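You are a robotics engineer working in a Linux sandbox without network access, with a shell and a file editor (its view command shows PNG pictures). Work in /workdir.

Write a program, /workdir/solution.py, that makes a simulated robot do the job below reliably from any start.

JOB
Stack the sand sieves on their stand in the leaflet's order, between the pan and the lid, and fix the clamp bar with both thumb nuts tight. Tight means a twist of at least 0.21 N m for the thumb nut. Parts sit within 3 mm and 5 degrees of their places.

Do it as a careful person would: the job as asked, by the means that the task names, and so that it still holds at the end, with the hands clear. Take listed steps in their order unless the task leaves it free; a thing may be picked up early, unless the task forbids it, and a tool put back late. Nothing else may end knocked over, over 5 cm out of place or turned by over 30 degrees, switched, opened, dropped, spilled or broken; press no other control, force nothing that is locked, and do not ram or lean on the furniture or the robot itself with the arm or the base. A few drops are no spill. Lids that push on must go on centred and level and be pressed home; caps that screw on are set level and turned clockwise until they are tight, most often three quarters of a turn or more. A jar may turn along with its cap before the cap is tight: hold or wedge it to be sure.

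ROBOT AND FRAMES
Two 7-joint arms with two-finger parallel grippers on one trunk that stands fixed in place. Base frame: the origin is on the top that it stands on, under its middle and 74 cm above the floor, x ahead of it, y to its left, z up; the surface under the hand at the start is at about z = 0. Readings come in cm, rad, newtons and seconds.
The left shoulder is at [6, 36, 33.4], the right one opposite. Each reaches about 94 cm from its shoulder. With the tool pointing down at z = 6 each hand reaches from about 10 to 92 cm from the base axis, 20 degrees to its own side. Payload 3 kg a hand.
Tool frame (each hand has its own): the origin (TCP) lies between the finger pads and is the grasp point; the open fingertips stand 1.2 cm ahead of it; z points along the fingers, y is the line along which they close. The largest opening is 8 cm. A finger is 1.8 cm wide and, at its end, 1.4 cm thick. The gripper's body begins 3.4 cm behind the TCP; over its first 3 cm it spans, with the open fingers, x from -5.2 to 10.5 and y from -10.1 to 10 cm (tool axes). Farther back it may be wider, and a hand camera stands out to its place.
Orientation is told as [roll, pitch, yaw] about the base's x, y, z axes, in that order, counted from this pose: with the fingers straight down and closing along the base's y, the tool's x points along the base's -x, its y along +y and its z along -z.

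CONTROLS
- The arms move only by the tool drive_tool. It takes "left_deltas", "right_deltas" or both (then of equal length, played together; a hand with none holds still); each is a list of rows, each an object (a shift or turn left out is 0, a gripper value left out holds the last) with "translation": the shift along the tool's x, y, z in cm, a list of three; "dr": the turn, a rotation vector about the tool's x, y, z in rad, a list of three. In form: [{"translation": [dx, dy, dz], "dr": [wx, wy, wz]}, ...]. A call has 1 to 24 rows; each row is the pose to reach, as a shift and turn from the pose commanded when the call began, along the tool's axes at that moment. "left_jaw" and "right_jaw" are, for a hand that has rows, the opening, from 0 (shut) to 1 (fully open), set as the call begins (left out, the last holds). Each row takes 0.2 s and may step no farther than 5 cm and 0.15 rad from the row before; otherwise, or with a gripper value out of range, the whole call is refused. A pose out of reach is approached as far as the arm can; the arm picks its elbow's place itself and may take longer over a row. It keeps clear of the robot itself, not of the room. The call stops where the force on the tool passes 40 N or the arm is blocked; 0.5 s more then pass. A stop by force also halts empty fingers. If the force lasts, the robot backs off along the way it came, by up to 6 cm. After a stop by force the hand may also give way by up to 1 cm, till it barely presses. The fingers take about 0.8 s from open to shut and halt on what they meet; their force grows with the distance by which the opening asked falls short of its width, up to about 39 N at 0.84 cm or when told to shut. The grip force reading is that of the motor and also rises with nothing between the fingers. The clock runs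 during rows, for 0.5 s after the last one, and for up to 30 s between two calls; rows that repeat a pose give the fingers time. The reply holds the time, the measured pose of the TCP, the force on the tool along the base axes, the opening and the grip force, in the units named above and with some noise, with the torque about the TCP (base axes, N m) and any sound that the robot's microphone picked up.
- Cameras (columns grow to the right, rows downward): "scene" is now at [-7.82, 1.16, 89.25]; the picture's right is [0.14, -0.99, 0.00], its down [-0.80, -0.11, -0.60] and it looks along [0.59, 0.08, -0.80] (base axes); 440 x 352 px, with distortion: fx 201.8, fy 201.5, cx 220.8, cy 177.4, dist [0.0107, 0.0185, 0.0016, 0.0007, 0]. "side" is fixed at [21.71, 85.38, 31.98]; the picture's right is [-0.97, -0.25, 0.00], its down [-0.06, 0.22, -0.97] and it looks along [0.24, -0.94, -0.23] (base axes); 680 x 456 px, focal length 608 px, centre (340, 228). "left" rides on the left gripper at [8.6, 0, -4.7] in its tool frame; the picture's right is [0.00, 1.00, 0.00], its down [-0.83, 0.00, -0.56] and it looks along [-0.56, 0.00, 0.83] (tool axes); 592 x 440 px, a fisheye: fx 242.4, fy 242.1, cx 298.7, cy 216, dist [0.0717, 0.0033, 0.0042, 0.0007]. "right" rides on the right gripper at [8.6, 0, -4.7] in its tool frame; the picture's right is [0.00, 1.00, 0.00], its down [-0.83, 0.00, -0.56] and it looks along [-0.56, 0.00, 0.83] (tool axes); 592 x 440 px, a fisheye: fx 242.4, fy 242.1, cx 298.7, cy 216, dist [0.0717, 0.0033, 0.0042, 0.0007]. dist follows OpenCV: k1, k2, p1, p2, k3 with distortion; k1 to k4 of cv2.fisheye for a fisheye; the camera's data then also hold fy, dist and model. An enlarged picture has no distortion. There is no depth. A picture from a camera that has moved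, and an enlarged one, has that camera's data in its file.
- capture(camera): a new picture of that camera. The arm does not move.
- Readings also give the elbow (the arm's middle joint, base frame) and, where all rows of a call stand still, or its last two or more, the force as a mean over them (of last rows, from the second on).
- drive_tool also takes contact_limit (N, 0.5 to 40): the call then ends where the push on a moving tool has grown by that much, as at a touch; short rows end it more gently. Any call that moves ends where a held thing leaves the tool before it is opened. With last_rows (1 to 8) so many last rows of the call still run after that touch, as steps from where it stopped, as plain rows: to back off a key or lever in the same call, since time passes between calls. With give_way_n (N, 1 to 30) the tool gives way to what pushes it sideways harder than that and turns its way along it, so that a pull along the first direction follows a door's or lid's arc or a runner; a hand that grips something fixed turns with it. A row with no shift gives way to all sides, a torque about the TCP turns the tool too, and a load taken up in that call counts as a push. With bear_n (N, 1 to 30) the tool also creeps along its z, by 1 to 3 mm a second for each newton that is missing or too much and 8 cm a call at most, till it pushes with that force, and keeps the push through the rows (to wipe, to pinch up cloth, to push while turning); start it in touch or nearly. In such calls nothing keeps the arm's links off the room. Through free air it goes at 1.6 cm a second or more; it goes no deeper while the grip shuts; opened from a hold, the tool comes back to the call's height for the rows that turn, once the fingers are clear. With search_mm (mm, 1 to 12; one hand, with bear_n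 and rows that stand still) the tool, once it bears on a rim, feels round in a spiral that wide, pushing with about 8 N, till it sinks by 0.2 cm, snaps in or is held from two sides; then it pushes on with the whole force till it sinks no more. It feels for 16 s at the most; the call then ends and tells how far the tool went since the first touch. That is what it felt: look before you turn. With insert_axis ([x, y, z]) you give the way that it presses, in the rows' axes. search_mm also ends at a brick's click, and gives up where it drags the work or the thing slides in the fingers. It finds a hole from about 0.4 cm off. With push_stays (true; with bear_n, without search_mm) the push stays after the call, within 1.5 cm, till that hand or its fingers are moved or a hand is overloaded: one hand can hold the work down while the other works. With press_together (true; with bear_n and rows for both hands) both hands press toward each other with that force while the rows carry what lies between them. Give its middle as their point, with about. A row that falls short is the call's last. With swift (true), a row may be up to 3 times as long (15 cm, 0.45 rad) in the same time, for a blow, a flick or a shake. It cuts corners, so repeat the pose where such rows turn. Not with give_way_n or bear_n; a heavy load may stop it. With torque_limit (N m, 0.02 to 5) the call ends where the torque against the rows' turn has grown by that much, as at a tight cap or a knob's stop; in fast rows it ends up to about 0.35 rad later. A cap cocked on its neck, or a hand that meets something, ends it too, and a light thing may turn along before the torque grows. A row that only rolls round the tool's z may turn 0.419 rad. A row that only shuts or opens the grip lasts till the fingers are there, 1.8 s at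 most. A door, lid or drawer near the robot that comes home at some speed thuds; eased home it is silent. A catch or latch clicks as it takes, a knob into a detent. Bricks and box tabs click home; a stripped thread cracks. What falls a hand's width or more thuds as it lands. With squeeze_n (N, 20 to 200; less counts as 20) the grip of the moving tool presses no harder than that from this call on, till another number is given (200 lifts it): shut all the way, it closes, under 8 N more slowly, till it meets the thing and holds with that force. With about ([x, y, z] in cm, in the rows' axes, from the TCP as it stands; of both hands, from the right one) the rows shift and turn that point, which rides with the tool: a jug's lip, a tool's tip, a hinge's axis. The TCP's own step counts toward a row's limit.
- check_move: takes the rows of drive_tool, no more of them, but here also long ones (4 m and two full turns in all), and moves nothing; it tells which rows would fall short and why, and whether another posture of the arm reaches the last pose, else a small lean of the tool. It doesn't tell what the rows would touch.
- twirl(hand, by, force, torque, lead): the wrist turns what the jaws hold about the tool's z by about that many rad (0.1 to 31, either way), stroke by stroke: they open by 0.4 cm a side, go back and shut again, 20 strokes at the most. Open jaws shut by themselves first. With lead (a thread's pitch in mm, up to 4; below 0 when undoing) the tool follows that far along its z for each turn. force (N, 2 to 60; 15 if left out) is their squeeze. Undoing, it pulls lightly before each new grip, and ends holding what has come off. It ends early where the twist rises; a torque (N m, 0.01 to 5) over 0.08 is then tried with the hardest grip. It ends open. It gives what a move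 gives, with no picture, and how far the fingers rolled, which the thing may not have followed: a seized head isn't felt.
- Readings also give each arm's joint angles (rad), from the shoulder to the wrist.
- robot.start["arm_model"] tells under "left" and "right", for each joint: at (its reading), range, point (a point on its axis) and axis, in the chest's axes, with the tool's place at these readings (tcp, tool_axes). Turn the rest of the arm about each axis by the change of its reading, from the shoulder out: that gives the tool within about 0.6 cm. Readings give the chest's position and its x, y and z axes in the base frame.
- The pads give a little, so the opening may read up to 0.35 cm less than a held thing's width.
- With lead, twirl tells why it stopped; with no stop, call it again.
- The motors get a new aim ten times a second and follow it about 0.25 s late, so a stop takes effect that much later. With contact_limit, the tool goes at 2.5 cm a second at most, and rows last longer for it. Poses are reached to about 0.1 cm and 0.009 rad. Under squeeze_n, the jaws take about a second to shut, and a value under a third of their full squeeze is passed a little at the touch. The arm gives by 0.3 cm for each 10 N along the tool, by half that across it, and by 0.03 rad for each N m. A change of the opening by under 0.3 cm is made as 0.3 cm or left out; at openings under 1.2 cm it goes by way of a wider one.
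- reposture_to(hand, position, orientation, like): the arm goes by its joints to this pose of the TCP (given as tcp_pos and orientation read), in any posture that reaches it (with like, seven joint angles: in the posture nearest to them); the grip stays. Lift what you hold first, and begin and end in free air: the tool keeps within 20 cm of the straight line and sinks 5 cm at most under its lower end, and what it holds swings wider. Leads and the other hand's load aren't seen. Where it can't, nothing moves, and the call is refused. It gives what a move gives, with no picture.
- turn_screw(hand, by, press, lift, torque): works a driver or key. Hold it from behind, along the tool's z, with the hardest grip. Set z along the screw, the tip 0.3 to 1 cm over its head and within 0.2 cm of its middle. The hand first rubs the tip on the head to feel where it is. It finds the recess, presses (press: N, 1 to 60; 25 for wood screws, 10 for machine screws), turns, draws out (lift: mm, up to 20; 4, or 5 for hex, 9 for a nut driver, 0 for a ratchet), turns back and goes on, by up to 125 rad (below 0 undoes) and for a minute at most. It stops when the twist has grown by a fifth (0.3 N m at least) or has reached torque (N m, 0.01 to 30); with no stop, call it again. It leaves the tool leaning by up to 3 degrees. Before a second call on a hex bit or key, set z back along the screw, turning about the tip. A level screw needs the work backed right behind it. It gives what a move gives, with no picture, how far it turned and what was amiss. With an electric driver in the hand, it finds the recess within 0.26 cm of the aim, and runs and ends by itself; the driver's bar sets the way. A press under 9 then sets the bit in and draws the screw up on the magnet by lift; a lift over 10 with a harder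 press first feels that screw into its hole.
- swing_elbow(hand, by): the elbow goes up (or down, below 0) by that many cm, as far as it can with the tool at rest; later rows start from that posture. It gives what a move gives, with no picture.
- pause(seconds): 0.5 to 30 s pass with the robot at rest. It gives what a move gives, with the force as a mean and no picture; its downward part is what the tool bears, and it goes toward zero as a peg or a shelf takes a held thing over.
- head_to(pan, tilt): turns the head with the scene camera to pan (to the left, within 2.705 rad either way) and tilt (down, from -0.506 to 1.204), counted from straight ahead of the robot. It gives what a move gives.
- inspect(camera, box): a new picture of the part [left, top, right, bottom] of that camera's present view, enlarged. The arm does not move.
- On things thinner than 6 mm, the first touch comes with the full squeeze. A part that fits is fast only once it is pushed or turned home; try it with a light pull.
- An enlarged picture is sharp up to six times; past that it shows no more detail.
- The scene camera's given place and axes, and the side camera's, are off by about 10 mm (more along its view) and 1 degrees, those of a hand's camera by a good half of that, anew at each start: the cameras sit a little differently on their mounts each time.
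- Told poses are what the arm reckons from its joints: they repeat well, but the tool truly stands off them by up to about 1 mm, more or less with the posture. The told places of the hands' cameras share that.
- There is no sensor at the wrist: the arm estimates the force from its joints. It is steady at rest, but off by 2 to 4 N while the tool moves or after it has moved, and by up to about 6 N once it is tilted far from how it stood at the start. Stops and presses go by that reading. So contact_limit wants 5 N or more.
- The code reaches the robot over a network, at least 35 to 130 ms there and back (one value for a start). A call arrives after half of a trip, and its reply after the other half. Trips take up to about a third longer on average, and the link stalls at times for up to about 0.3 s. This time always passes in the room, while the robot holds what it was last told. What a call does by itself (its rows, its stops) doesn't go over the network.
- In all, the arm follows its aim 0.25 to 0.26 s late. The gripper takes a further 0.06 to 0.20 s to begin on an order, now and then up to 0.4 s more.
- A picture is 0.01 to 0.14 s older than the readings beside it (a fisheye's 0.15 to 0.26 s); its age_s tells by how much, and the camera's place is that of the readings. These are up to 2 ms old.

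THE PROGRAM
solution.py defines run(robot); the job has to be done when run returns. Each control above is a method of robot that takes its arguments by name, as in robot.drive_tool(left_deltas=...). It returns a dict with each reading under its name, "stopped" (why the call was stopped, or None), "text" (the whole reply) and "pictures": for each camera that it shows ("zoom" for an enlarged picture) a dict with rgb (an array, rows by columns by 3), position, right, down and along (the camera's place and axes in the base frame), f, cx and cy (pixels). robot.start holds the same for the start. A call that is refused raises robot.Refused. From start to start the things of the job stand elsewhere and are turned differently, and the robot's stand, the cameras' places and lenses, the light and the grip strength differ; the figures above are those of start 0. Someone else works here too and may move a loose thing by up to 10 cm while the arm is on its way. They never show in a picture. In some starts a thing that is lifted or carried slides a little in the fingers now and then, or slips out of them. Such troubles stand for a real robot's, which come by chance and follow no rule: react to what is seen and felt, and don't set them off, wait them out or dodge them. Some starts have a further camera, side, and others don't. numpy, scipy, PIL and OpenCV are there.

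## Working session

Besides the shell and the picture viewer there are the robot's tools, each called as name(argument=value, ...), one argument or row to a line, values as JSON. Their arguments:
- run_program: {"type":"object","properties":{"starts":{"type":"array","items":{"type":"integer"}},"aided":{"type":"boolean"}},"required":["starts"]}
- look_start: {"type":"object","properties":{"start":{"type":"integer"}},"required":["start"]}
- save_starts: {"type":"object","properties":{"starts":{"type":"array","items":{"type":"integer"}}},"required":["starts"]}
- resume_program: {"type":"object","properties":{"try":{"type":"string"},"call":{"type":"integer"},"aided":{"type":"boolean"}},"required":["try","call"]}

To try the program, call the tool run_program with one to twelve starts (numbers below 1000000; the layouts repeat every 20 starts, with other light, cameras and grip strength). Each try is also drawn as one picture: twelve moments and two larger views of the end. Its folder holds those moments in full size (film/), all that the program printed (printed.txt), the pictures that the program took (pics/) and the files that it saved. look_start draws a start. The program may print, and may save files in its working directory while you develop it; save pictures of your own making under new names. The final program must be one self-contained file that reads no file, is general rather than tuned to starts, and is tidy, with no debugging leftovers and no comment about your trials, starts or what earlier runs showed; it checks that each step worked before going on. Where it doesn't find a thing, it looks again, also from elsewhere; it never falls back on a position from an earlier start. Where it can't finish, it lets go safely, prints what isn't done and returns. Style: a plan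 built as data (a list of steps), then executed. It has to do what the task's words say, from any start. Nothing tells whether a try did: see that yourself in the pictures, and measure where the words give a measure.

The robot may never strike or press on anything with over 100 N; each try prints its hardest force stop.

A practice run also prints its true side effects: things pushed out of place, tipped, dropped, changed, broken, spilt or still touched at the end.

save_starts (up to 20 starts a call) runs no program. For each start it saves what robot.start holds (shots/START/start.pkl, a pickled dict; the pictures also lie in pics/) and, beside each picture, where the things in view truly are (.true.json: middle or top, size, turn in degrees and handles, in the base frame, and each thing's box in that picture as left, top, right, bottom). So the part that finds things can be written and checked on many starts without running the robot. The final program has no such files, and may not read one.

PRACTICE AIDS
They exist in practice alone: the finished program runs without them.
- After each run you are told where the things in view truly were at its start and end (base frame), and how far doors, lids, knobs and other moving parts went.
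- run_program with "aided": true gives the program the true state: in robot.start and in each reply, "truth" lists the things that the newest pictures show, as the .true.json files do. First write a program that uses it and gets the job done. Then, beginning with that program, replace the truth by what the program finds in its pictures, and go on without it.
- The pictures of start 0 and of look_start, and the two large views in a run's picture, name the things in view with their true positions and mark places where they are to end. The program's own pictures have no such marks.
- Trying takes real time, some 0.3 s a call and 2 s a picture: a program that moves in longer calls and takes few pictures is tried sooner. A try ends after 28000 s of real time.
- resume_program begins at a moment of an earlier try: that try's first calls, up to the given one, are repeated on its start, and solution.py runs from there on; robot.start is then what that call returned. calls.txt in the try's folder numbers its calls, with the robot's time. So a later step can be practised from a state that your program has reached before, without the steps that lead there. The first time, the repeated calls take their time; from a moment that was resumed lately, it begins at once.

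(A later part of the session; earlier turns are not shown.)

run_program(
  starts=[0,1,4,5,6,7,9,10,13,15],
  aided=true,
)

```text
start 0: the program ran to its end; ended at 1141 s after 629 calls; force stops 0; side effects: none; picture: runs/036_start0/film.png
truly, at the start (base frame, cm): sieve stand middle [34.8, 1.3, 9.6], turned -100.0 degrees; sieve pan middle [27.3, -26.3, 2.1], turned -69.0 degrees; blue sieve middle [45.4, 20.8, 2.2], turned -17.0 degrees; green sieve middle [31.1, 34.3, 2.2], turned -92.0 degrees; yellow sieve middle [43.5, 35.7, 2.2], turned -150.0 degrees; purple sieve middle [30.5, 20.3, 2.2], turned -92.0 degrees; red sieve middle [37.8, 27.0, 2.2], turned -92.0 degrees; sieve lid middle [31.6, -37.5, 2.3], turned -69.0 degrees; clamp bar middle [42.6, -26.9, 2.3], turned -69.0 degrees; thumb nut middle [34.7, -25.1, 1.7], turned -69.0 degrees; thumb nut middle [39.0, -33.6, 1.7], turned -152.0 degrees; sieve leaflet middle [62.6, -6.5, 13.3], turned -90.0 degrees; clamp board middle [35.1, -29.8, 1.0], turned -69.0 degrees; sieve board middle [37.8, 27.0, 0.5], turned -92.0 degrees
truly, at the end (base frame, cm): sieve stand middle [34.8, 1.3, 9.6], turned -100.0 degrees; sieve pan middle [34.8, 1.2, 3.3], turned 102.0 degrees; blue sieve middle [34.8, 1.3, 5.2], turned -101.0 degrees; green sieve middle [34.8, 1.3, 7.2], turned 80.0 degrees; yellow sieve middle [34.7, 1.3, 9.1], turned 80.0 degrees; purple sieve middle [34.8, 1.3, 11.1], turned 81.0 degrees; red sieve middle [34.8, 1.4, 13.1], turned -100.0 degrees; sieve lid middle [34.8, 1.4, 15.2], turned 126.0 degrees; clamp bar middle [34.7, 1.3, 17.3], turned 80.0 degrees; thumb nut middle [35.8, 7.2, 18.8], turned -38.0 degrees; thumb nut middle [33.7, -4.6,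 18.8], turned 77.0 degrees
done True 621

start 1: the program ran to its end; ended at 724 s after 359 calls; force stops 0; side effects: none; picture: runs/036_start1/film.png
truly, at the start (base frame, cm): sieve stand middle [24.2, -8.8, 9.6], turned -121.0 degrees; sieve pan middle [25.9, -31.9, 2.1], turned 169.0 degrees; blue sieve middle [35.6, 10.9, 2.2], turned -85.0 degrees; green sieve middle [21.4, 24.2, 2.2], turned -85.0 degrees; yellow sieve middle [34.3, 25.9, 2.2], turned -85.0 degrees; purple sieve middle [22.6, 10.2, 2.2], turned -85.0 degrees; red sieve middle [29.0, 17.9, 2.2], turned -85.0 degrees; sieve lid middle [22.2, -45.2, 2.3], turned 163.0 degrees; clamp bar middle [38.4, -39.6, 2.3], turned -93.0 degrees; thumb nut middle [31.9, -34.8, 1.7], turned -93.0 degrees; thumb nut middle [31.4, -43.8, 1.7], turned -93.0 degrees; sieve leaflet middle [56.3, -10.6, 13.3], turned -93.0 degrees; clamp board middle [30.4, -39.2, 1.0], turned -93.0 degrees
truly, at the end (base frame, cm): sieve stand middle [24.2, -8.8, 9.6], turned -121.0 degrees; sieve pan middle [42.7, -12.4, 1.2], turned -50.0 degrees; blue sieve middle [35.6, 10.9, 2.2], turned -85.0 degrees; green sieve middle [21.4, 24.2, 2.2], turned -85.0 degrees; yellow sieve middle [34.3, 25.9, 2.2], turned -85.0 degrees; purple sieve middle [22.6, 10.2, 2.2], turned -85.0 degrees; red sieve middle [29.0, 17.9, 2.2], turned -85.0 degrees; sieve lid middle [22.2, -45.2, 2.3], turned 163.0 degrees; clamp bar middle [38.2, -39.7, 2.3], turned -95.0 degrees; thumb nut middle [31.9, -34.8, 1.7], turned -94.0 degrees; thumb nut middle [31.4, -43.8, 1.7], turned -93.0 degrees
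FAILED 5 set the pan on the stand

start 4: the program ran to its end; ended at 670 s after 505 calls; force stops 0; side effects: none; picture: runs/036_start4/film.png
truly, at the start (base frame, cm): sieve stand middle [35.6, -6.8, 9.6], turned -89.0 degrees; sieve pan middle [31.0, -26.7, 2.1], turned 85.0 degrees; blue sieve middle [39.2, 15.5, 2.2], turned 166.0 degrees; green sieve middle [24.8, 27.8, 2.2], turned -78.0 degrees; yellow sieve middle [37.4, 31.0, 2.2], turned -78.0 degrees; purple sieve middle [27.6, 14.1, 2.2], turned -78.0 degrees; red sieve middle [33.1, 22.4, 2.2], turned -78.0 degrees; sieve lid middle [25.5, -39.0, 2.3], turned 115.0 degrees; clamp bar middle [42.4, -38.8, 2.3], turned -115.0 degrees; thumb nut middle [38.2, -31.9, 1.7], turned -115.0 degrees; thumb nut middle [34.4, -40.0, 1.7], turned -115.0 degrees; sieve leaflet middle [62.6, -3.1, 13.3], turned -90.0 degrees; clamp board middle [35.1, -35.4, 1.0], turned -115.0 degrees
truly, at the end (base frame, cm): sieve stand middle [35.6, -6.8, 9.6], turned -89.0 degrees; sieve pan middle [35.6, -6.8, 3.3], turned -12.0 degrees; blue sieve middle [35.6, -6.8, 5.2], turned 90.0 degrees; green sieve middle [35.5, -6.8, 7.2], turned -90.0 degrees; yellow sieve middle [35.6, -6.8, 9.1], turned 91.0 degrees; purple sieve middle [35.6, -6.8, 11.1], turned -88.0 degrees; red sieve middle [35.6, -6.8, 13.1], turned -89.0 degrees; sieve lid middle [35.6, -6.9, 15.2], turned -42.0 degrees; clamp bar middle [40.8, 39.0, 0.7], turned 179.0 degrees; thumb nut middle [38.1, -31.8, 1.7], turned -113.0 degrees; thumb nut middle [32.5, -32.9, 1.7], turned -108.0 degrees
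FAILED 12 lay the clamp bar over the studs

start 5: the program ran to its end; ended at 1369 s after 770 calls; force stops 0; side effects: none; picture: runs/036_start5/film.png
truly, at the start (base frame, cm): sieve stand middle [31.1, -5.0, 9.6], turned -78.0 degrees; sieve pan middle [30.5, -29.0, 2.1], turned -85.0 degrees; blue sieve middle [41.2, 14.6, 2.2], turned 45.0 degrees; green sieve middle [27.3, 29.9, 2.2], turned 41.0 degrees; yellow sieve middle [39.9, 33.1, 2.2], turned 19.0 degrees; purple sieve middle [31.8, 14.8, 2.2], turned 13.0 degrees; red sieve middle [35.7, 22.7, 2.2], turned -80.0 degrees; sieve lid middle [30.4, -41.2, 2.3], turned -10.0 degrees; clamp bar middle [44.9, -33.7, 2.3], turned -85.0 degrees; thumb nut middle [37.9, -29.8, 1.7], turned -85.0 degrees; thumb nut middle [39.8, -40.5, 1.7], turned -156.0 degrees; sieve leaflet middle [63.1, -5.0, 13.3], turned -90.0 degrees; sieve board middle [35.7, 22.7, 0.5], turned -80.0 degrees; clamp board middle [37.0, -34.4, 1.0], turned -85.0 degrees
truly, at the end (base frame, cm): sieve stand middle [31.1, -5.0, 9.6], turned -78.0 degrees; sieve pan middle [31.2, -5.1, 3.3], turned 124.0 degrees; blue sieve middle [31.1, -5.0, 5.2], turned -82.0 degrees; green sieve middle [31.1, -5.0, 7.2], turned -77.0 degrees; yellow sieve middle [31.1, -5.0, 9.2], turned -78.0 degrees; purple sieve middle [31.1, -5.1, 11.2], turned 103.0 degrees; red sieve middle [11.1, 9.5, 1.3], turned 62.0 degrees; sieve lid middle [31.1, -5.1, 13.2], turned -76.0 degrees; clamp bar middle [44.9, -33.7, 2.3], turned -85.0 degrees; thumb nut middle [37.9, -29.8, 1.7], turned -85.0 degrees; thumb nut middle [39.8, -40.5, 1.7], turned -156.0 degrees; sieve leaflet middle [63.1, -5.0, 13.3], turned -90.0 degrees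; sieve board middle [35.7, 22.7, 0.5], turned -80.0 degrees; clamp board middle [37.0, -34.4, 1.0], turned -85.0 degrees
FAILED 10 stack the leaflet's sieve no. 5
done False 696

start 6: the program ran to its end; ended at 1304 s after 836 calls; force stops 0; side effects: none; picture: runs/036_start6/film.png
truly, at the start (base frame, cm): sieve stand middle [36.6, 1.0, 9.6], turned -63.0 degrees; sieve pan middle [28.5, -25.2, 2.1], turned -77.0 degrees; blue sieve middle [42.6, 20.5, 2.2], turned -80.0 degrees; green sieve middle [27.3, 32.5, 2.2], turned -80.0 degrees; yellow sieve middle [38.8, 34.5, 2.2], turned 95.0 degrees; purple sieve middle [29.8, 18.7, 2.2], turned -80.0 degrees; red sieve middle [35.4, 26.8, 2.2], turned -80.0 degrees; sieve lid middle [31.3, -36.9, 2.3], turned -77.0 degrees; clamp bar middle [43.5, -27.8, 2.3], turned -77.0 degrees; thumb nut middle [36.0, -24.9, 1.7], turned -77.0 degrees; thumb nut middle [38.1, -33.7, 1.7], turned -77.0 degrees; sieve leaflet middle [62.4, 12.3, 13.3], turned -91.0 degrees; clamp board middle [35.8, -29.6, 1.0], turned -77.0 degrees; sieve board middle [35.4, 26.8, 0.5], turned -80.0 degrees
truly, at the end (base frame, cm): sieve stand middle [36.6, 1.0, 9.6], turned -63.0 degrees; sieve pan middle [36.6, 0.9, 3.3], turned 134.0 degrees; blue sieve middle [36.6, 0.9, 5.2], turned 120.0 degrees; green sieve middle [36.6, 0.9, 7.2], turned -60.0 degrees; yellow sieve middle [36.5, 1.0, 9.1], turned 123.0 degrees; purple sieve middle [36.6, 1.0, 11.1], turned -111.0 degrees; red sieve middle [36.6, 1.0, 13.1], turned -62.0 degrees; sieve lid middle [36.6, 1.0, 15.2], turned 153.0 degrees; clamp bar middle [43.5, -27.7, 2.6], turned -77.0 degrees; thumb nut middle [36.0, -24.9, 1.7], turned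 -77.0 degrees; thumb nut middle [38.1, -33.7, 1.7], turned -77.0 degrees
FAILED 12 lay the clamp bar over the studs

start 7: the program ran to its end; ended at 1573 s after 894 calls; force stops 0; side effects: sv bar was dropped, not set down; sv nut0 was dropped, not set down; picture: runs/036_start7/film.png
truly, at the start (base frame, cm): sieve stand middle [27.0, 10.2, 9.6], turned -76.0 degrees; sieve pan middle [31.4, -12.0, 2.1], turned -97.0 degrees; blue sieve middle [38.4, 29.9, 2.2], turned -99.0 degrees; green sieve middle [27.8, 46.2, 2.2], turned -99.0 degrees; yellow sieve middle [40.7, 44.7, 2.2], turned -99.0 degrees; purple sieve middle [25.7, 32.3, 2.2], turned -99.0 degrees; red sieve middle [33.6, 38.2, 2.2], turned -99.0 degrees; sieve lid middle [30.0, -23.9, 2.3], turned -97.0 degrees; clamp bar middle [42.6, -20.5, 2.3], turned -103.0 degrees; thumb nut middle [38.5, -14.3, 1.7], turned -97.0 degrees; thumb nut middle [37.4, -23.3, 1.7], turned -97.0 degrees; sieve leaflet middle [63.0, 9.5, 13.3], turned -90.0 degrees; sieve board middle [33.6, 38.2, 0.5], turned -99.0 degrees; clamp board middle [36.7, -18.7, 1.0], turned -97.0 degrees
truly, at the end (base frame, cm): sieve stand middle [27.0, 10.1, 9.6], turned -76.0 degrees; sieve pan middle [27.0, 10.2, 3.3], turned -41.0 degrees; blue sieve middle [27.0, 10.2, 5.2], turned -76.0 degrees; green sieve middle [27.0, 10.2, 7.2], turned 78.0 degrees; yellow sieve middle [27.0, 10.2, 9.1], turned 104.0 degrees; purple sieve middle [27.0, 10.1, 11.1], turned -75.0 degrees; red sieve middle [27.0, 10.1, 13.1], turned 104.0 degrees; sieve lid middle [27.0, 10.1, 15.2], turned 118.0 degrees; clamp bar middle [27.0, 10.2, 17.3], turned 103.0 degrees; thumb nut middle [38.7, -14.4, 1.7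], turned 0.0 degrees; thumb nut middle [28.4, 4.3, 18.8], turned -47.0 degrees
FAILED 15 screw on the second thumb nut

start 9: the program ran to its end; ended at 1123 s after 683 calls; force stops 0; side effects: none; picture: runs/036_start9/film.png
truly, at the start (base frame, cm): sieve stand middle [37.8, -9.7, 9.6], turned -87.0 degrees; sieve pan middle [26.5, -35.7, 2.1], turned -64.0 degrees; blue sieve middle [41.6, 11.1, 2.2], turned -91.0 degrees; green sieve middle [30.5, 26.7, 2.2], turned 88.0 degrees; yellow sieve middle [42.0, 28.0, 2.2], turned 107.0 degrees; purple sieve middle [28.7, 11.9, 2.2], turned -91.0 degrees; red sieve middle [35.8, 18.7, 2.2], turned -91.0 degrees; sieve lid middle [31.8, -46.5, 2.3], turned -64.0 degrees; clamp bar middle [43.8, -35.3, 2.1], turned 89.0 degrees; thumb nut middle [33.7, -33.8, 1.7], turned -64.0 degrees; thumb nut middle [36.8, -40.6, 1.7], turned 158.0 degrees; sieve leaflet middle [62.1, -17.2, 13.3], turned -91.0 degrees; clamp board middle [34.5, -38.5, 1.0], turned -64.0 degrees; sieve board middle [35.8, 18.7, 0.5], turned -91.0 degrees
truly, at the end (base frame, cm): sieve stand middle [37.8, -9.7, 9.6], turned -87.0 degrees; sieve pan middle [37.9, -9.6, 3.3], turned 120.0 degrees; blue sieve middle [37.8, -9.6, 5.2], turned -88.0 degrees; green sieve middle [36.1, 0.3, 2.4], turned 174.0 degrees; yellow sieve middle [37.8, -9.7, 7.2], turned 92.0 degrees; purple sieve middle [37.9, -9.7, 9.2], turned -87.0 degrees; red sieve middle [37.8, -9.7, 11.2], turned 76.0 degrees; sieve lid middle [37.9, -9.8, 13.2], turned -120.0 degrees; clamp bar middle [43.8, -35.3, 2.1], turned 89.0 degrees; thumb nut middle [33.7, -33.8, 1.7], turned -64.0 degrees; thumb nut middle [36.8, -40.6, 1.7], turned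 158.0 degrees; sieve leaflet middle [62.1, -17.2, 13.3], turned -91.0 degrees; sieve board middle [35.8, 18.7, 0.5], turned -91.0 degrees; clamp board middle [34.5, -38.5, 1.0], turned -64.0 degrees
FAILED 7 stack the leaflet's sieve no. 2
done False 673

start 10: the program ran to its end; ended at 831 s after 582 calls; force stops 0; side effects: none; picture: runs/036_start10/film.png
truly, at the start (base frame, cm): sieve stand middle [24.7, 1.2, 9.6], turned 120.0 degrees; sieve pan middle [24.9, -20.7, 2.1], turned -82.0 degrees; blue sieve middle [36.3, 21.0, 2.2], turned -96.0 degrees; green sieve middle [25.0, 36.8, 2.2], turned -96.0 degrees; yellow sieve middle [37.9, 35.9, 2.2], turned -96.0 degrees; purple sieve middle [23.4, 22.9, 2.2], turned -96.0 degrees; red sieve middle [31.2, 29.1, 2.2], turned -96.0 degrees; sieve lid middle [26.6, -32.6, 2.3], turned -82.0 degrees; clamp bar middle [39.6, -24.7, 2.3], turned -82.0 degrees; thumb nut middle [33.6, -20.7, 1.7], turned -108.0 degrees; thumb nut middle [33.7, -30.1, 1.7], turned -82.0 degrees; sieve leaflet middle [57.5, -2.3, 13.3], turned -90.0 degrees; sieve board middle [31.2, 29.1, 0.5], turned -96.0 degrees; clamp board middle [31.7, -25.8, 1.0], turned -82.0 degrees
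truly, at the end (base frame, cm): sieve stand middle [24.7, 1.2, 9.6], turned 120.0 degrees; sieve pan middle [24.7, 1.2, 3.3], turned -165.0 degrees; blue sieve middle [24.7, 1.1, 5.2], turned -123.0 degrees; green sieve middle [24.8, 1.1, 7.2], turned -61.0 degrees; yellow sieve middle [24.8, 1.2, 9.1], turned 119.0 degrees; purple sieve middle [24.8, 1.2, 11.1], turned 121.0 degrees; red sieve middle [24.7, 1.2, 13.1], turned 125.0 degrees; sieve lid middle [24.8, 1.2, 15.2], turned 130.0 degrees; clamp bar middle [33.7, -11.8, 1.1], turned -132.0 degrees; thumb nut middle [33.6, -20.7, 1.7], turned -108.0 degrees; thumb nut middle [33.7, -30.1, 1.7], turned -82.0 degrees
FAILED 12 lay the clamp bar over the studs

start 13: the program ran to its end; ended at 1260 s after 767 calls; force stops 0; side effects: none; picture: runs/036_start13/film.png
truly, at the start (base frame, cm): sieve stand middle [25.0, -7.3, 9.6], turned -91.0 degrees; sieve pan middle [25.0, -23.8, 2.1], turned -6.0 degrees; blue sieve middle [35.7, 15.7, 2.2], turned -99.0 degrees; green sieve middle [25.2, 32.1, 2.2], turned -99.0 degrees; yellow sieve middle [38.1, 30.6, 2.2], turned -99.0 degrees; purple sieve middle [22.9, 18.3, 2.2], turned -99.0 degrees; red sieve middle [31.0, 24.1, 2.2], turned -99.0 degrees; sieve lid middle [22.7, -35.8, 2.3], turned -93.0 degrees; clamp bar middle [38.6, -29.1, 2.3], turned 103.0 degrees; thumb nut middle [31.4, -25.1, 1.7], turned -39.0 degrees; thumb nut middle [30.1, -34.7, 1.7], turned -93.0 degrees; sieve leaflet middle [56.5, -9.6, 13.3], turned -91.0 degrees; clamp board middle [29.0, -30.1, 1.0], turned -93.0 degrees; sieve board middle [31.0, 24.1, 0.5], turned -99.0 degrees
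truly, at the end (base frame, cm): sieve stand middle [25.0, -7.3, 9.6], turned -91.0 degrees; sieve pan middle [25.0, -7.3, 3.3], turned -72.0 degrees; blue sieve middle [25.0, -7.4, 5.2], turned 67.0 degrees; green sieve middle [25.0, -7.3, 7.2], turned 90.0 degrees; yellow sieve middle [25.1, -7.3, 9.2], turned 89.0 degrees; purple sieve middle [25.1, -7.3, 11.2], turned 76.0 degrees; red sieve middle [25.1, -7.3, 13.2], turned 89.0 degrees; sieve lid middle [33.0, -1.2, 1.6], turned 76.0 degrees; clamp bar middle [38.6, -29.1, 2.3], turned 103.0 degrees; thumb nut middle [32.3, -21.2, 1.7], turned -40.0 degrees; thumb nut middle [30.1, -34.7, 1.7], turned -93.0 degrees
FAILED 11 put on the lid
done False 739

start 15: the program ran to its end; ended at 1284 s after 703 calls; force stops 0; side effects: none; picture: runs/036_start15/film.png
truly, at the start (base frame, cm): sieve stand middle [32.8, -2.6, 9.6], turned -97.0 degrees; sieve pan middle [30.0, -21.6, 2.1], turned -99.0 degrees; blue sieve middle [42.1, 15.8, 2.2], turned -98.0 degrees; green sieve middle [31.1, 31.9, 2.2], turned -98.0 degrees; yellow sieve middle [44.1, 30.7, 2.2], turned -98.0 degrees; purple sieve middle [29.3, 18.1, 2.2], turned -98.0 degrees; red sieve middle [37.1, 24.1, 2.2], turned -98.0 degrees; sieve lid middle [26.7, -33.4, 2.3], turned -109.0 degrees; clamp bar middle [42.8, -29.8, 2.3], turned -99.0 degrees; thumb nut middle [37.0, -24.2, 1.7], turned -99.0 degrees; thumb nut middle [35.5, -33.1, 1.7], turned -99.0 degrees; sieve leaflet middle [61.9, 2.6, 13.3], turned -90.0 degrees; sieve board middle [37.1, 24.1, 0.5], turned -98.0 degrees; clamp board middle [34.9, -28.5, 1.0], turned -99.0 degrees
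truly, at the end (base frame, cm): sieve stand middle [32.8, -2.6, 9.6], turned -97.0 degrees; sieve pan middle [32.8, -2.7, 3.3], turned 115.0 degrees; blue sieve middle [32.8, -2.7, 5.2], turned 82.0 degrees; green sieve middle [32.8, -2.7, 7.2], turned 83.0 degrees; yellow sieve middle [32.8, -2.7, 9.2], turned 83.0 degrees; purple sieve middle [32.9, -2.7, 11.2], turned -114.0 degrees; red sieve middle [33.3, 7.2, 2.5], turned -98.0 degrees; sieve lid middle [32.9, -2.7, 13.2], turned 143.0 degrees; clamp bar middle [42.8, -29.8, 2.3], turned -99.0 degrees; thumb nut middle [37.0, -24.2, 1.7], turned -99.0 degrees; thumb nut middle [35.5, -33.1, 1.7], turned -99.0 degrees; sieve leaflet middle [61.9, 2.6, 13.3], turned -90.0 degrees; clamp board middle [34.9, -28.5, 1.0], turned -99.0 degrees; sieve board middle [37.1, 24.1, 0.5], turned -98.0 degrees
FAILED 10 stack the leaflet's sieve no. 5
done False 679
```

```bash
cd /workdir; wc -l src/*.py; for s in 1 4 5 6 7; do echo "== $s"; grep PRINT runs/036_start$s/log.txt | cut -c1-170 | tail -12; done
```

```text
   98 src/a_base.py
  122 src/b_kit.py
  468 src/c_vision.py
  201 src/d_motion.py
  162 src/e_arm.py
  721 src/f_job.py
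   51 src/g_plan.py
 1823 total
== 1
79 PRINT DROP pan [([28.9, -29.2, 2.1], 145.0, 0)] 38
86 PRINT Trouble in 'set the pan on the stand': the pan is not seen in the fingers
159 PRINT Trouble in 'set the pan on the stand': the fingers shut to 6.42 cm on the pan
339 PRINT Trouble in 'set the pan on the stand': the right arm found no clear route to [24.3 -8.7 24. ]
348 PRINT Trouble in 'set the pan on the stand': the right arm stopped at [ 39.6 -14.6  19.3]: stopped (right hand): the held thing left the tool; the commanded pose is n
703 PRINT Trouble in 'set the pan on the stand': the pan is not between the fingers
1104 PRINT Trouble in 'set the pan on the stand': the pan is not between the fingers
1501 PRINT Trouble in 'set the pan on the stand': the pan is not between the fingers
1507 PRINT FAILED 5 set the pan on the stand
== 4
290 PRINT Trouble in 'stack the leaflet's sieve no. 2': the green sieve is not seen in the fingers
481 PRINT   put_back [([39.1, 15.5, 2.2], 65.0, 0)]
921 PRINT DROP clamp bar [([45.3, -28.1, 1.6], -134.0, 180)] 380
942 PRINT Trouble in 'lay the clamp bar over the studs': the clamp bar is not seen in the fingers
1078 PRINT   hand_over [([31.9, -23.9, 50.3], 135.0, 0)]
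1078 PRINT Trouble in 'lay the clamp bar over the studs': there is no place to set the clamp bar down
1110 PRINT Trouble in 'lay the clamp bar over the studs': there is no place to set the clamp bar down
1127 PRINT Trouble in 'lay the clamp bar over the studs': there is no place to set the clamp bar down
1155 PRINT Trouble in 'lay the clamp bar over the studs': there is no place to set the clamp bar down
1169 PRINT Trouble in 'lay the clamp bar over the studs': there is no place to set the clamp bar down
1196 PRINT Trouble in 'lay the clamp bar over the studs': there is no place to set the clamp bar down
1212 PRINT FAILED 12 lay the clamp bar over the studs
== 5
752 PRINT DROP purple sieve [([37.4, 3.3, 1.3], -167.0, 0)] 276
765 PRINT Trouble in 'stack the leaflet's sieve no. 4': the purple sieve is not seen in the fingers
1003 PRINT DROP red sieve [([11.1, 9.5, 1.3], 62.0, 0)] 362
1009 PRINT Trouble in 'stack the leaflet's sieve no. 5': the red sieve is not seen in the fingers
1300 PRINT Trouble in 'stack the leaflet's sieve no. 5': the left arm found no clear route to [11.   9.5 10.5]
1577 PRINT Trouble in 'stack the leaflet's sieve no. 5': the left arm found no clear route to [11.1  9.5 10.5]
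1836 PRINT Trouble in 'stack the leaflet's sieve no. 5': the left arm found no clear route to [11.1  9.5  7.7]
2077 PRINT Trouble in 'stack the leaflet's sieve no. 5': the left arm found no clear route to [11.   9.5 10.5]
2276 PRINT Trouble in 'stack the leaflet's sieve no. 5': the left arm found no clear route to [11.1  9.5  7.7]
2446 PRINT Trouble in 'stack the leaflet's sieve no. 5': the left arm found no clear route to [11.1  9.5 10.5]
2454 PRINT FAILED 10 stack the leaflet's sieve no. 5
2504 PRINT done False 696
== 6
1136 PRINT Trouble in 'stack the leaflet's sieve no. 5': the red sieve is not seen in the fingers
1345 PRINT   put_back [([41.2, 18.3, 2.2], -90.0, 0)]
1558 PRINT DROP clamp bar [([43.7, -18.3, 1.6], 133.0, 180)] 557
1575 PRINT Trouble in 'lay the clamp bar over the studs': the clamp bar is not seen in the fingers
1622 PRINT Trouble in 'lay the clamp bar over the studs': the clamp bar is not between the fingers
1751 PRINT Trouble in 'lay the clamp bar over the studs': the clamp bar is not between the fingers
1861 PRINT Trouble in 'lay the clamp bar over the studs': the clamp bar is not between the fingers
1984 PRINT Trouble in 'lay the clamp bar over the studs': the clamp bar is not between the fingers
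2097 PRINT Trouble in 'lay the clamp bar over the studs': the clamp bar is not between the fingers
2202 PRINT Trouble in 'lay the clamp bar over the studs': the clamp bar is not between the fingers
2228 PRINT   put_back [([43.5, -27.7, 2.6], -77.0, 180)]
2232 PRINT FAILED 12 lay the clamp bar over the studs
== 7
2343 PRINT   put_back [([38.6, -14.4, 1.7], 78.0, 0), ([28.4, 4.3, 18.8], -47.0, 0)]
2366 PRINT DROP thumb nut [([40.8, -22.6, 2.3], -95.0, 152), ([28.4, 4.3, 18.8], -47.0, 0)] 760
2380 PRINT Trouble in 'screw on the second thumb nut': the thumb nut is not seen in the fingers
2521 PRINT   hand_over [([32.0, -11.9, 50.1], -65.0, 1), ([28.4, 4.3, 18.8], -47.0, 0)]
2522 PRINT Trouble in 'screw on the second thumb nut': the left hand can't get over the thumb nut's place
2541 PRINT Trouble in 'screw on the second thumb nut': the left hand can't get over the thumb nut's place
2559 PRINT Trouble in 'screw on the second thumb nut': the left hand can't get over the thumb nut's place
2605 PRINT Trouble in 'screw on the second thumb nut': the left hand can't get over the thumb nut's place
2623 PRINT Trouble in 'screw on the second thumb nut': the left hand can't get over the thumb nut's place
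2638 PRINT Trouble in 'screw on the second thumb nut': the left hand can't get over the thumb nut's place
2663 PRINT   put_back [([38.7, -14.4, 1.7], 0.0, 0), ([28.4, 4.3, 18.8], -47.0, 0)]
2667 PRINT FAILED 15 screw on the second thumb nut
```

```bash
cd /workdir; for s in 9 10 13 15; do echo "== $s"; grep PRINT runs/036_start$s/log.txt | cut -c1-170 | tail -12; done
```

```text
== 9
732 PRINT Trouble in 'stack the leaflet's sieve no. 2': the green sieve is not seen in the fingers
880 PRINT Trouble in 'stack the leaflet's sieve no. 2': no hand can take the green sieve from where it lies to its place
1049 PRINT Trouble in 'stack the leaflet's sieve no. 2': no hand can take the green sieve from where it lies to its place
1189 PRINT Trouble in 'stack the leaflet's sieve no. 2': no hand can take the green sieve from where it lies to its place
1355 PRINT Trouble in 'stack the leaflet's sieve no. 2': no hand can take the green sieve from where it lies to its place
1497 PRINT Trouble in 'stack the leaflet's sieve no. 2': no hand can take the green sieve from where it lies to its place
1661 PRINT Trouble in 'stack the leaflet's sieve no. 2': no hand can take the green sieve from where it lies to its place
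1690 PRINT FAILED 7 stack the leaflet's sieve no. 2
1836 PRINT DROP red sieve [([38.6, 22.7, 2.2], 150.0, 180)] 547
1846 PRINT Trouble in 'stack the leaflet's sieve no. 5': the red sieve is not seen in the fingers
2064 PRINT   hand_over [([31.9, 11.8, 49.7], 105.0, 0)]
2172 PRINT done False 673
== 10
197 PRINT Trouble in 'stack the leaflet's sieve no. 1': the blue sieve is not seen in the fingers
475 PRINT   hand_over [([31.9, 12.0, 49.7], -122.0, 0)]
849 PRINT Trouble in 'stack the leaflet's sieve no. 5': the left hand stopped at [31.  29.6 10.5]: stopped in row 3 (left hand): the held thing left the tool; the command
1185 PRINT DROP clamp bar [([33.7, -11.8, 1.1], -132.0, 7)] 430
1207 PRINT Trouble in 'lay the clamp bar over the studs': the clamp bar is not seen in the fingers
1252 PRINT Trouble in 'lay the clamp bar over the studs': no hand can take the clamp bar from where it lies to its place
1309 PRINT Trouble in 'lay the clamp bar over the studs': no hand can take the clamp bar from where it lies to its place
1367 PRINT Trouble in 'lay the clamp bar over the studs': no hand can take the clamp bar from where it lies to its place
1428 PRINT Trouble in 'lay the clamp bar over the studs': no hand can take the clamp bar from where it lies to its place
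1497 PRINT Trouble in 'lay the clamp bar over the studs': no hand can take the clamp bar from where it lies to its place
1551 PRINT Trouble in 'lay the clamp bar over the studs': no hand can take the clamp bar from where it lies to its place
1554 PRINT FAILED 12 lay the clamp bar over the studs
== 13
726 PRINT   hand_over [([32.0, 12.0, 49.6], 37.0, 0)]
816 PRINT DROP green sieve [([37.4, 1.8, 1.3], 121.0, 0)] 288
828 PRINT Trouble in 'stack the leaflet's sieve no. 2': the green sieve is not seen in the fingers
1324 PRINT Trouble in 'put on the lid': the hand met something on its way down to the lid
1391 PRINT Trouble in 'put on the lid': the right arm stopped at [34.6 -4.8 25.6]: stopped (right hand): the held thing left the tool; the commanded pose is now the measu
1575 PRINT Trouble in 'put on the lid': no hand can take the lid from where it lies to its place
1787 PRINT Trouble in 'put on the lid': no hand can take the lid from where it lies to its place
1974 PRINT Trouble in 'put on the lid': no hand can take the lid from where it lies to its place
2137 PRINT Trouble in 'put on the lid': no hand can take the lid from where it lies to its place
2283 PRINT Trouble in 'put on the lid': no hand can take the lid from where it lies to its place
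2289 PRINT FAILED 11 put on the lid
2289 PRINT done False 739
== 15
1287 PRINT Trouble in 'stack the leaflet's sieve no. 5': no hand can take the red sieve from where it lies to its place
1418 PRINT Trouble in 'stack the leaflet's sieve no. 5': no hand can take the red sieve from where it lies to its place
1520 PRINT Trouble in 'stack the leaflet's sieve no. 5': no hand can take the red sieve from where it lies to its place
1636 PRINT Trouble in 'stack the leaflet's sieve no. 5': no hand can take the red sieve from where it lies to its place
1781 PRINT Trouble in 'stack the leaflet's sieve no. 5': no hand can take the red sieve from where it lies to its place
1809 PRINT FAILED 10 stack the leaflet's sieve no. 5
1859 PRINT DROP lid [([35.4, -14.6, 1.9], -5.0, 14)] 533
1865 PRINT Trouble in 'put on the lid': the lid is not seen in the fingers
2016 PRINT Trouble in 'put on the lid': the fingers shut to 4.05 cm on the lid
2174 PRINT Trouble in 'put on the lid': the right arm found no clear route to [ 29.9 -21.3  10.5]
2215 PRINT   put_back [([29.3, 18.1, 2.3], 132.0, 0)]
2285 PRINT done False 679
```

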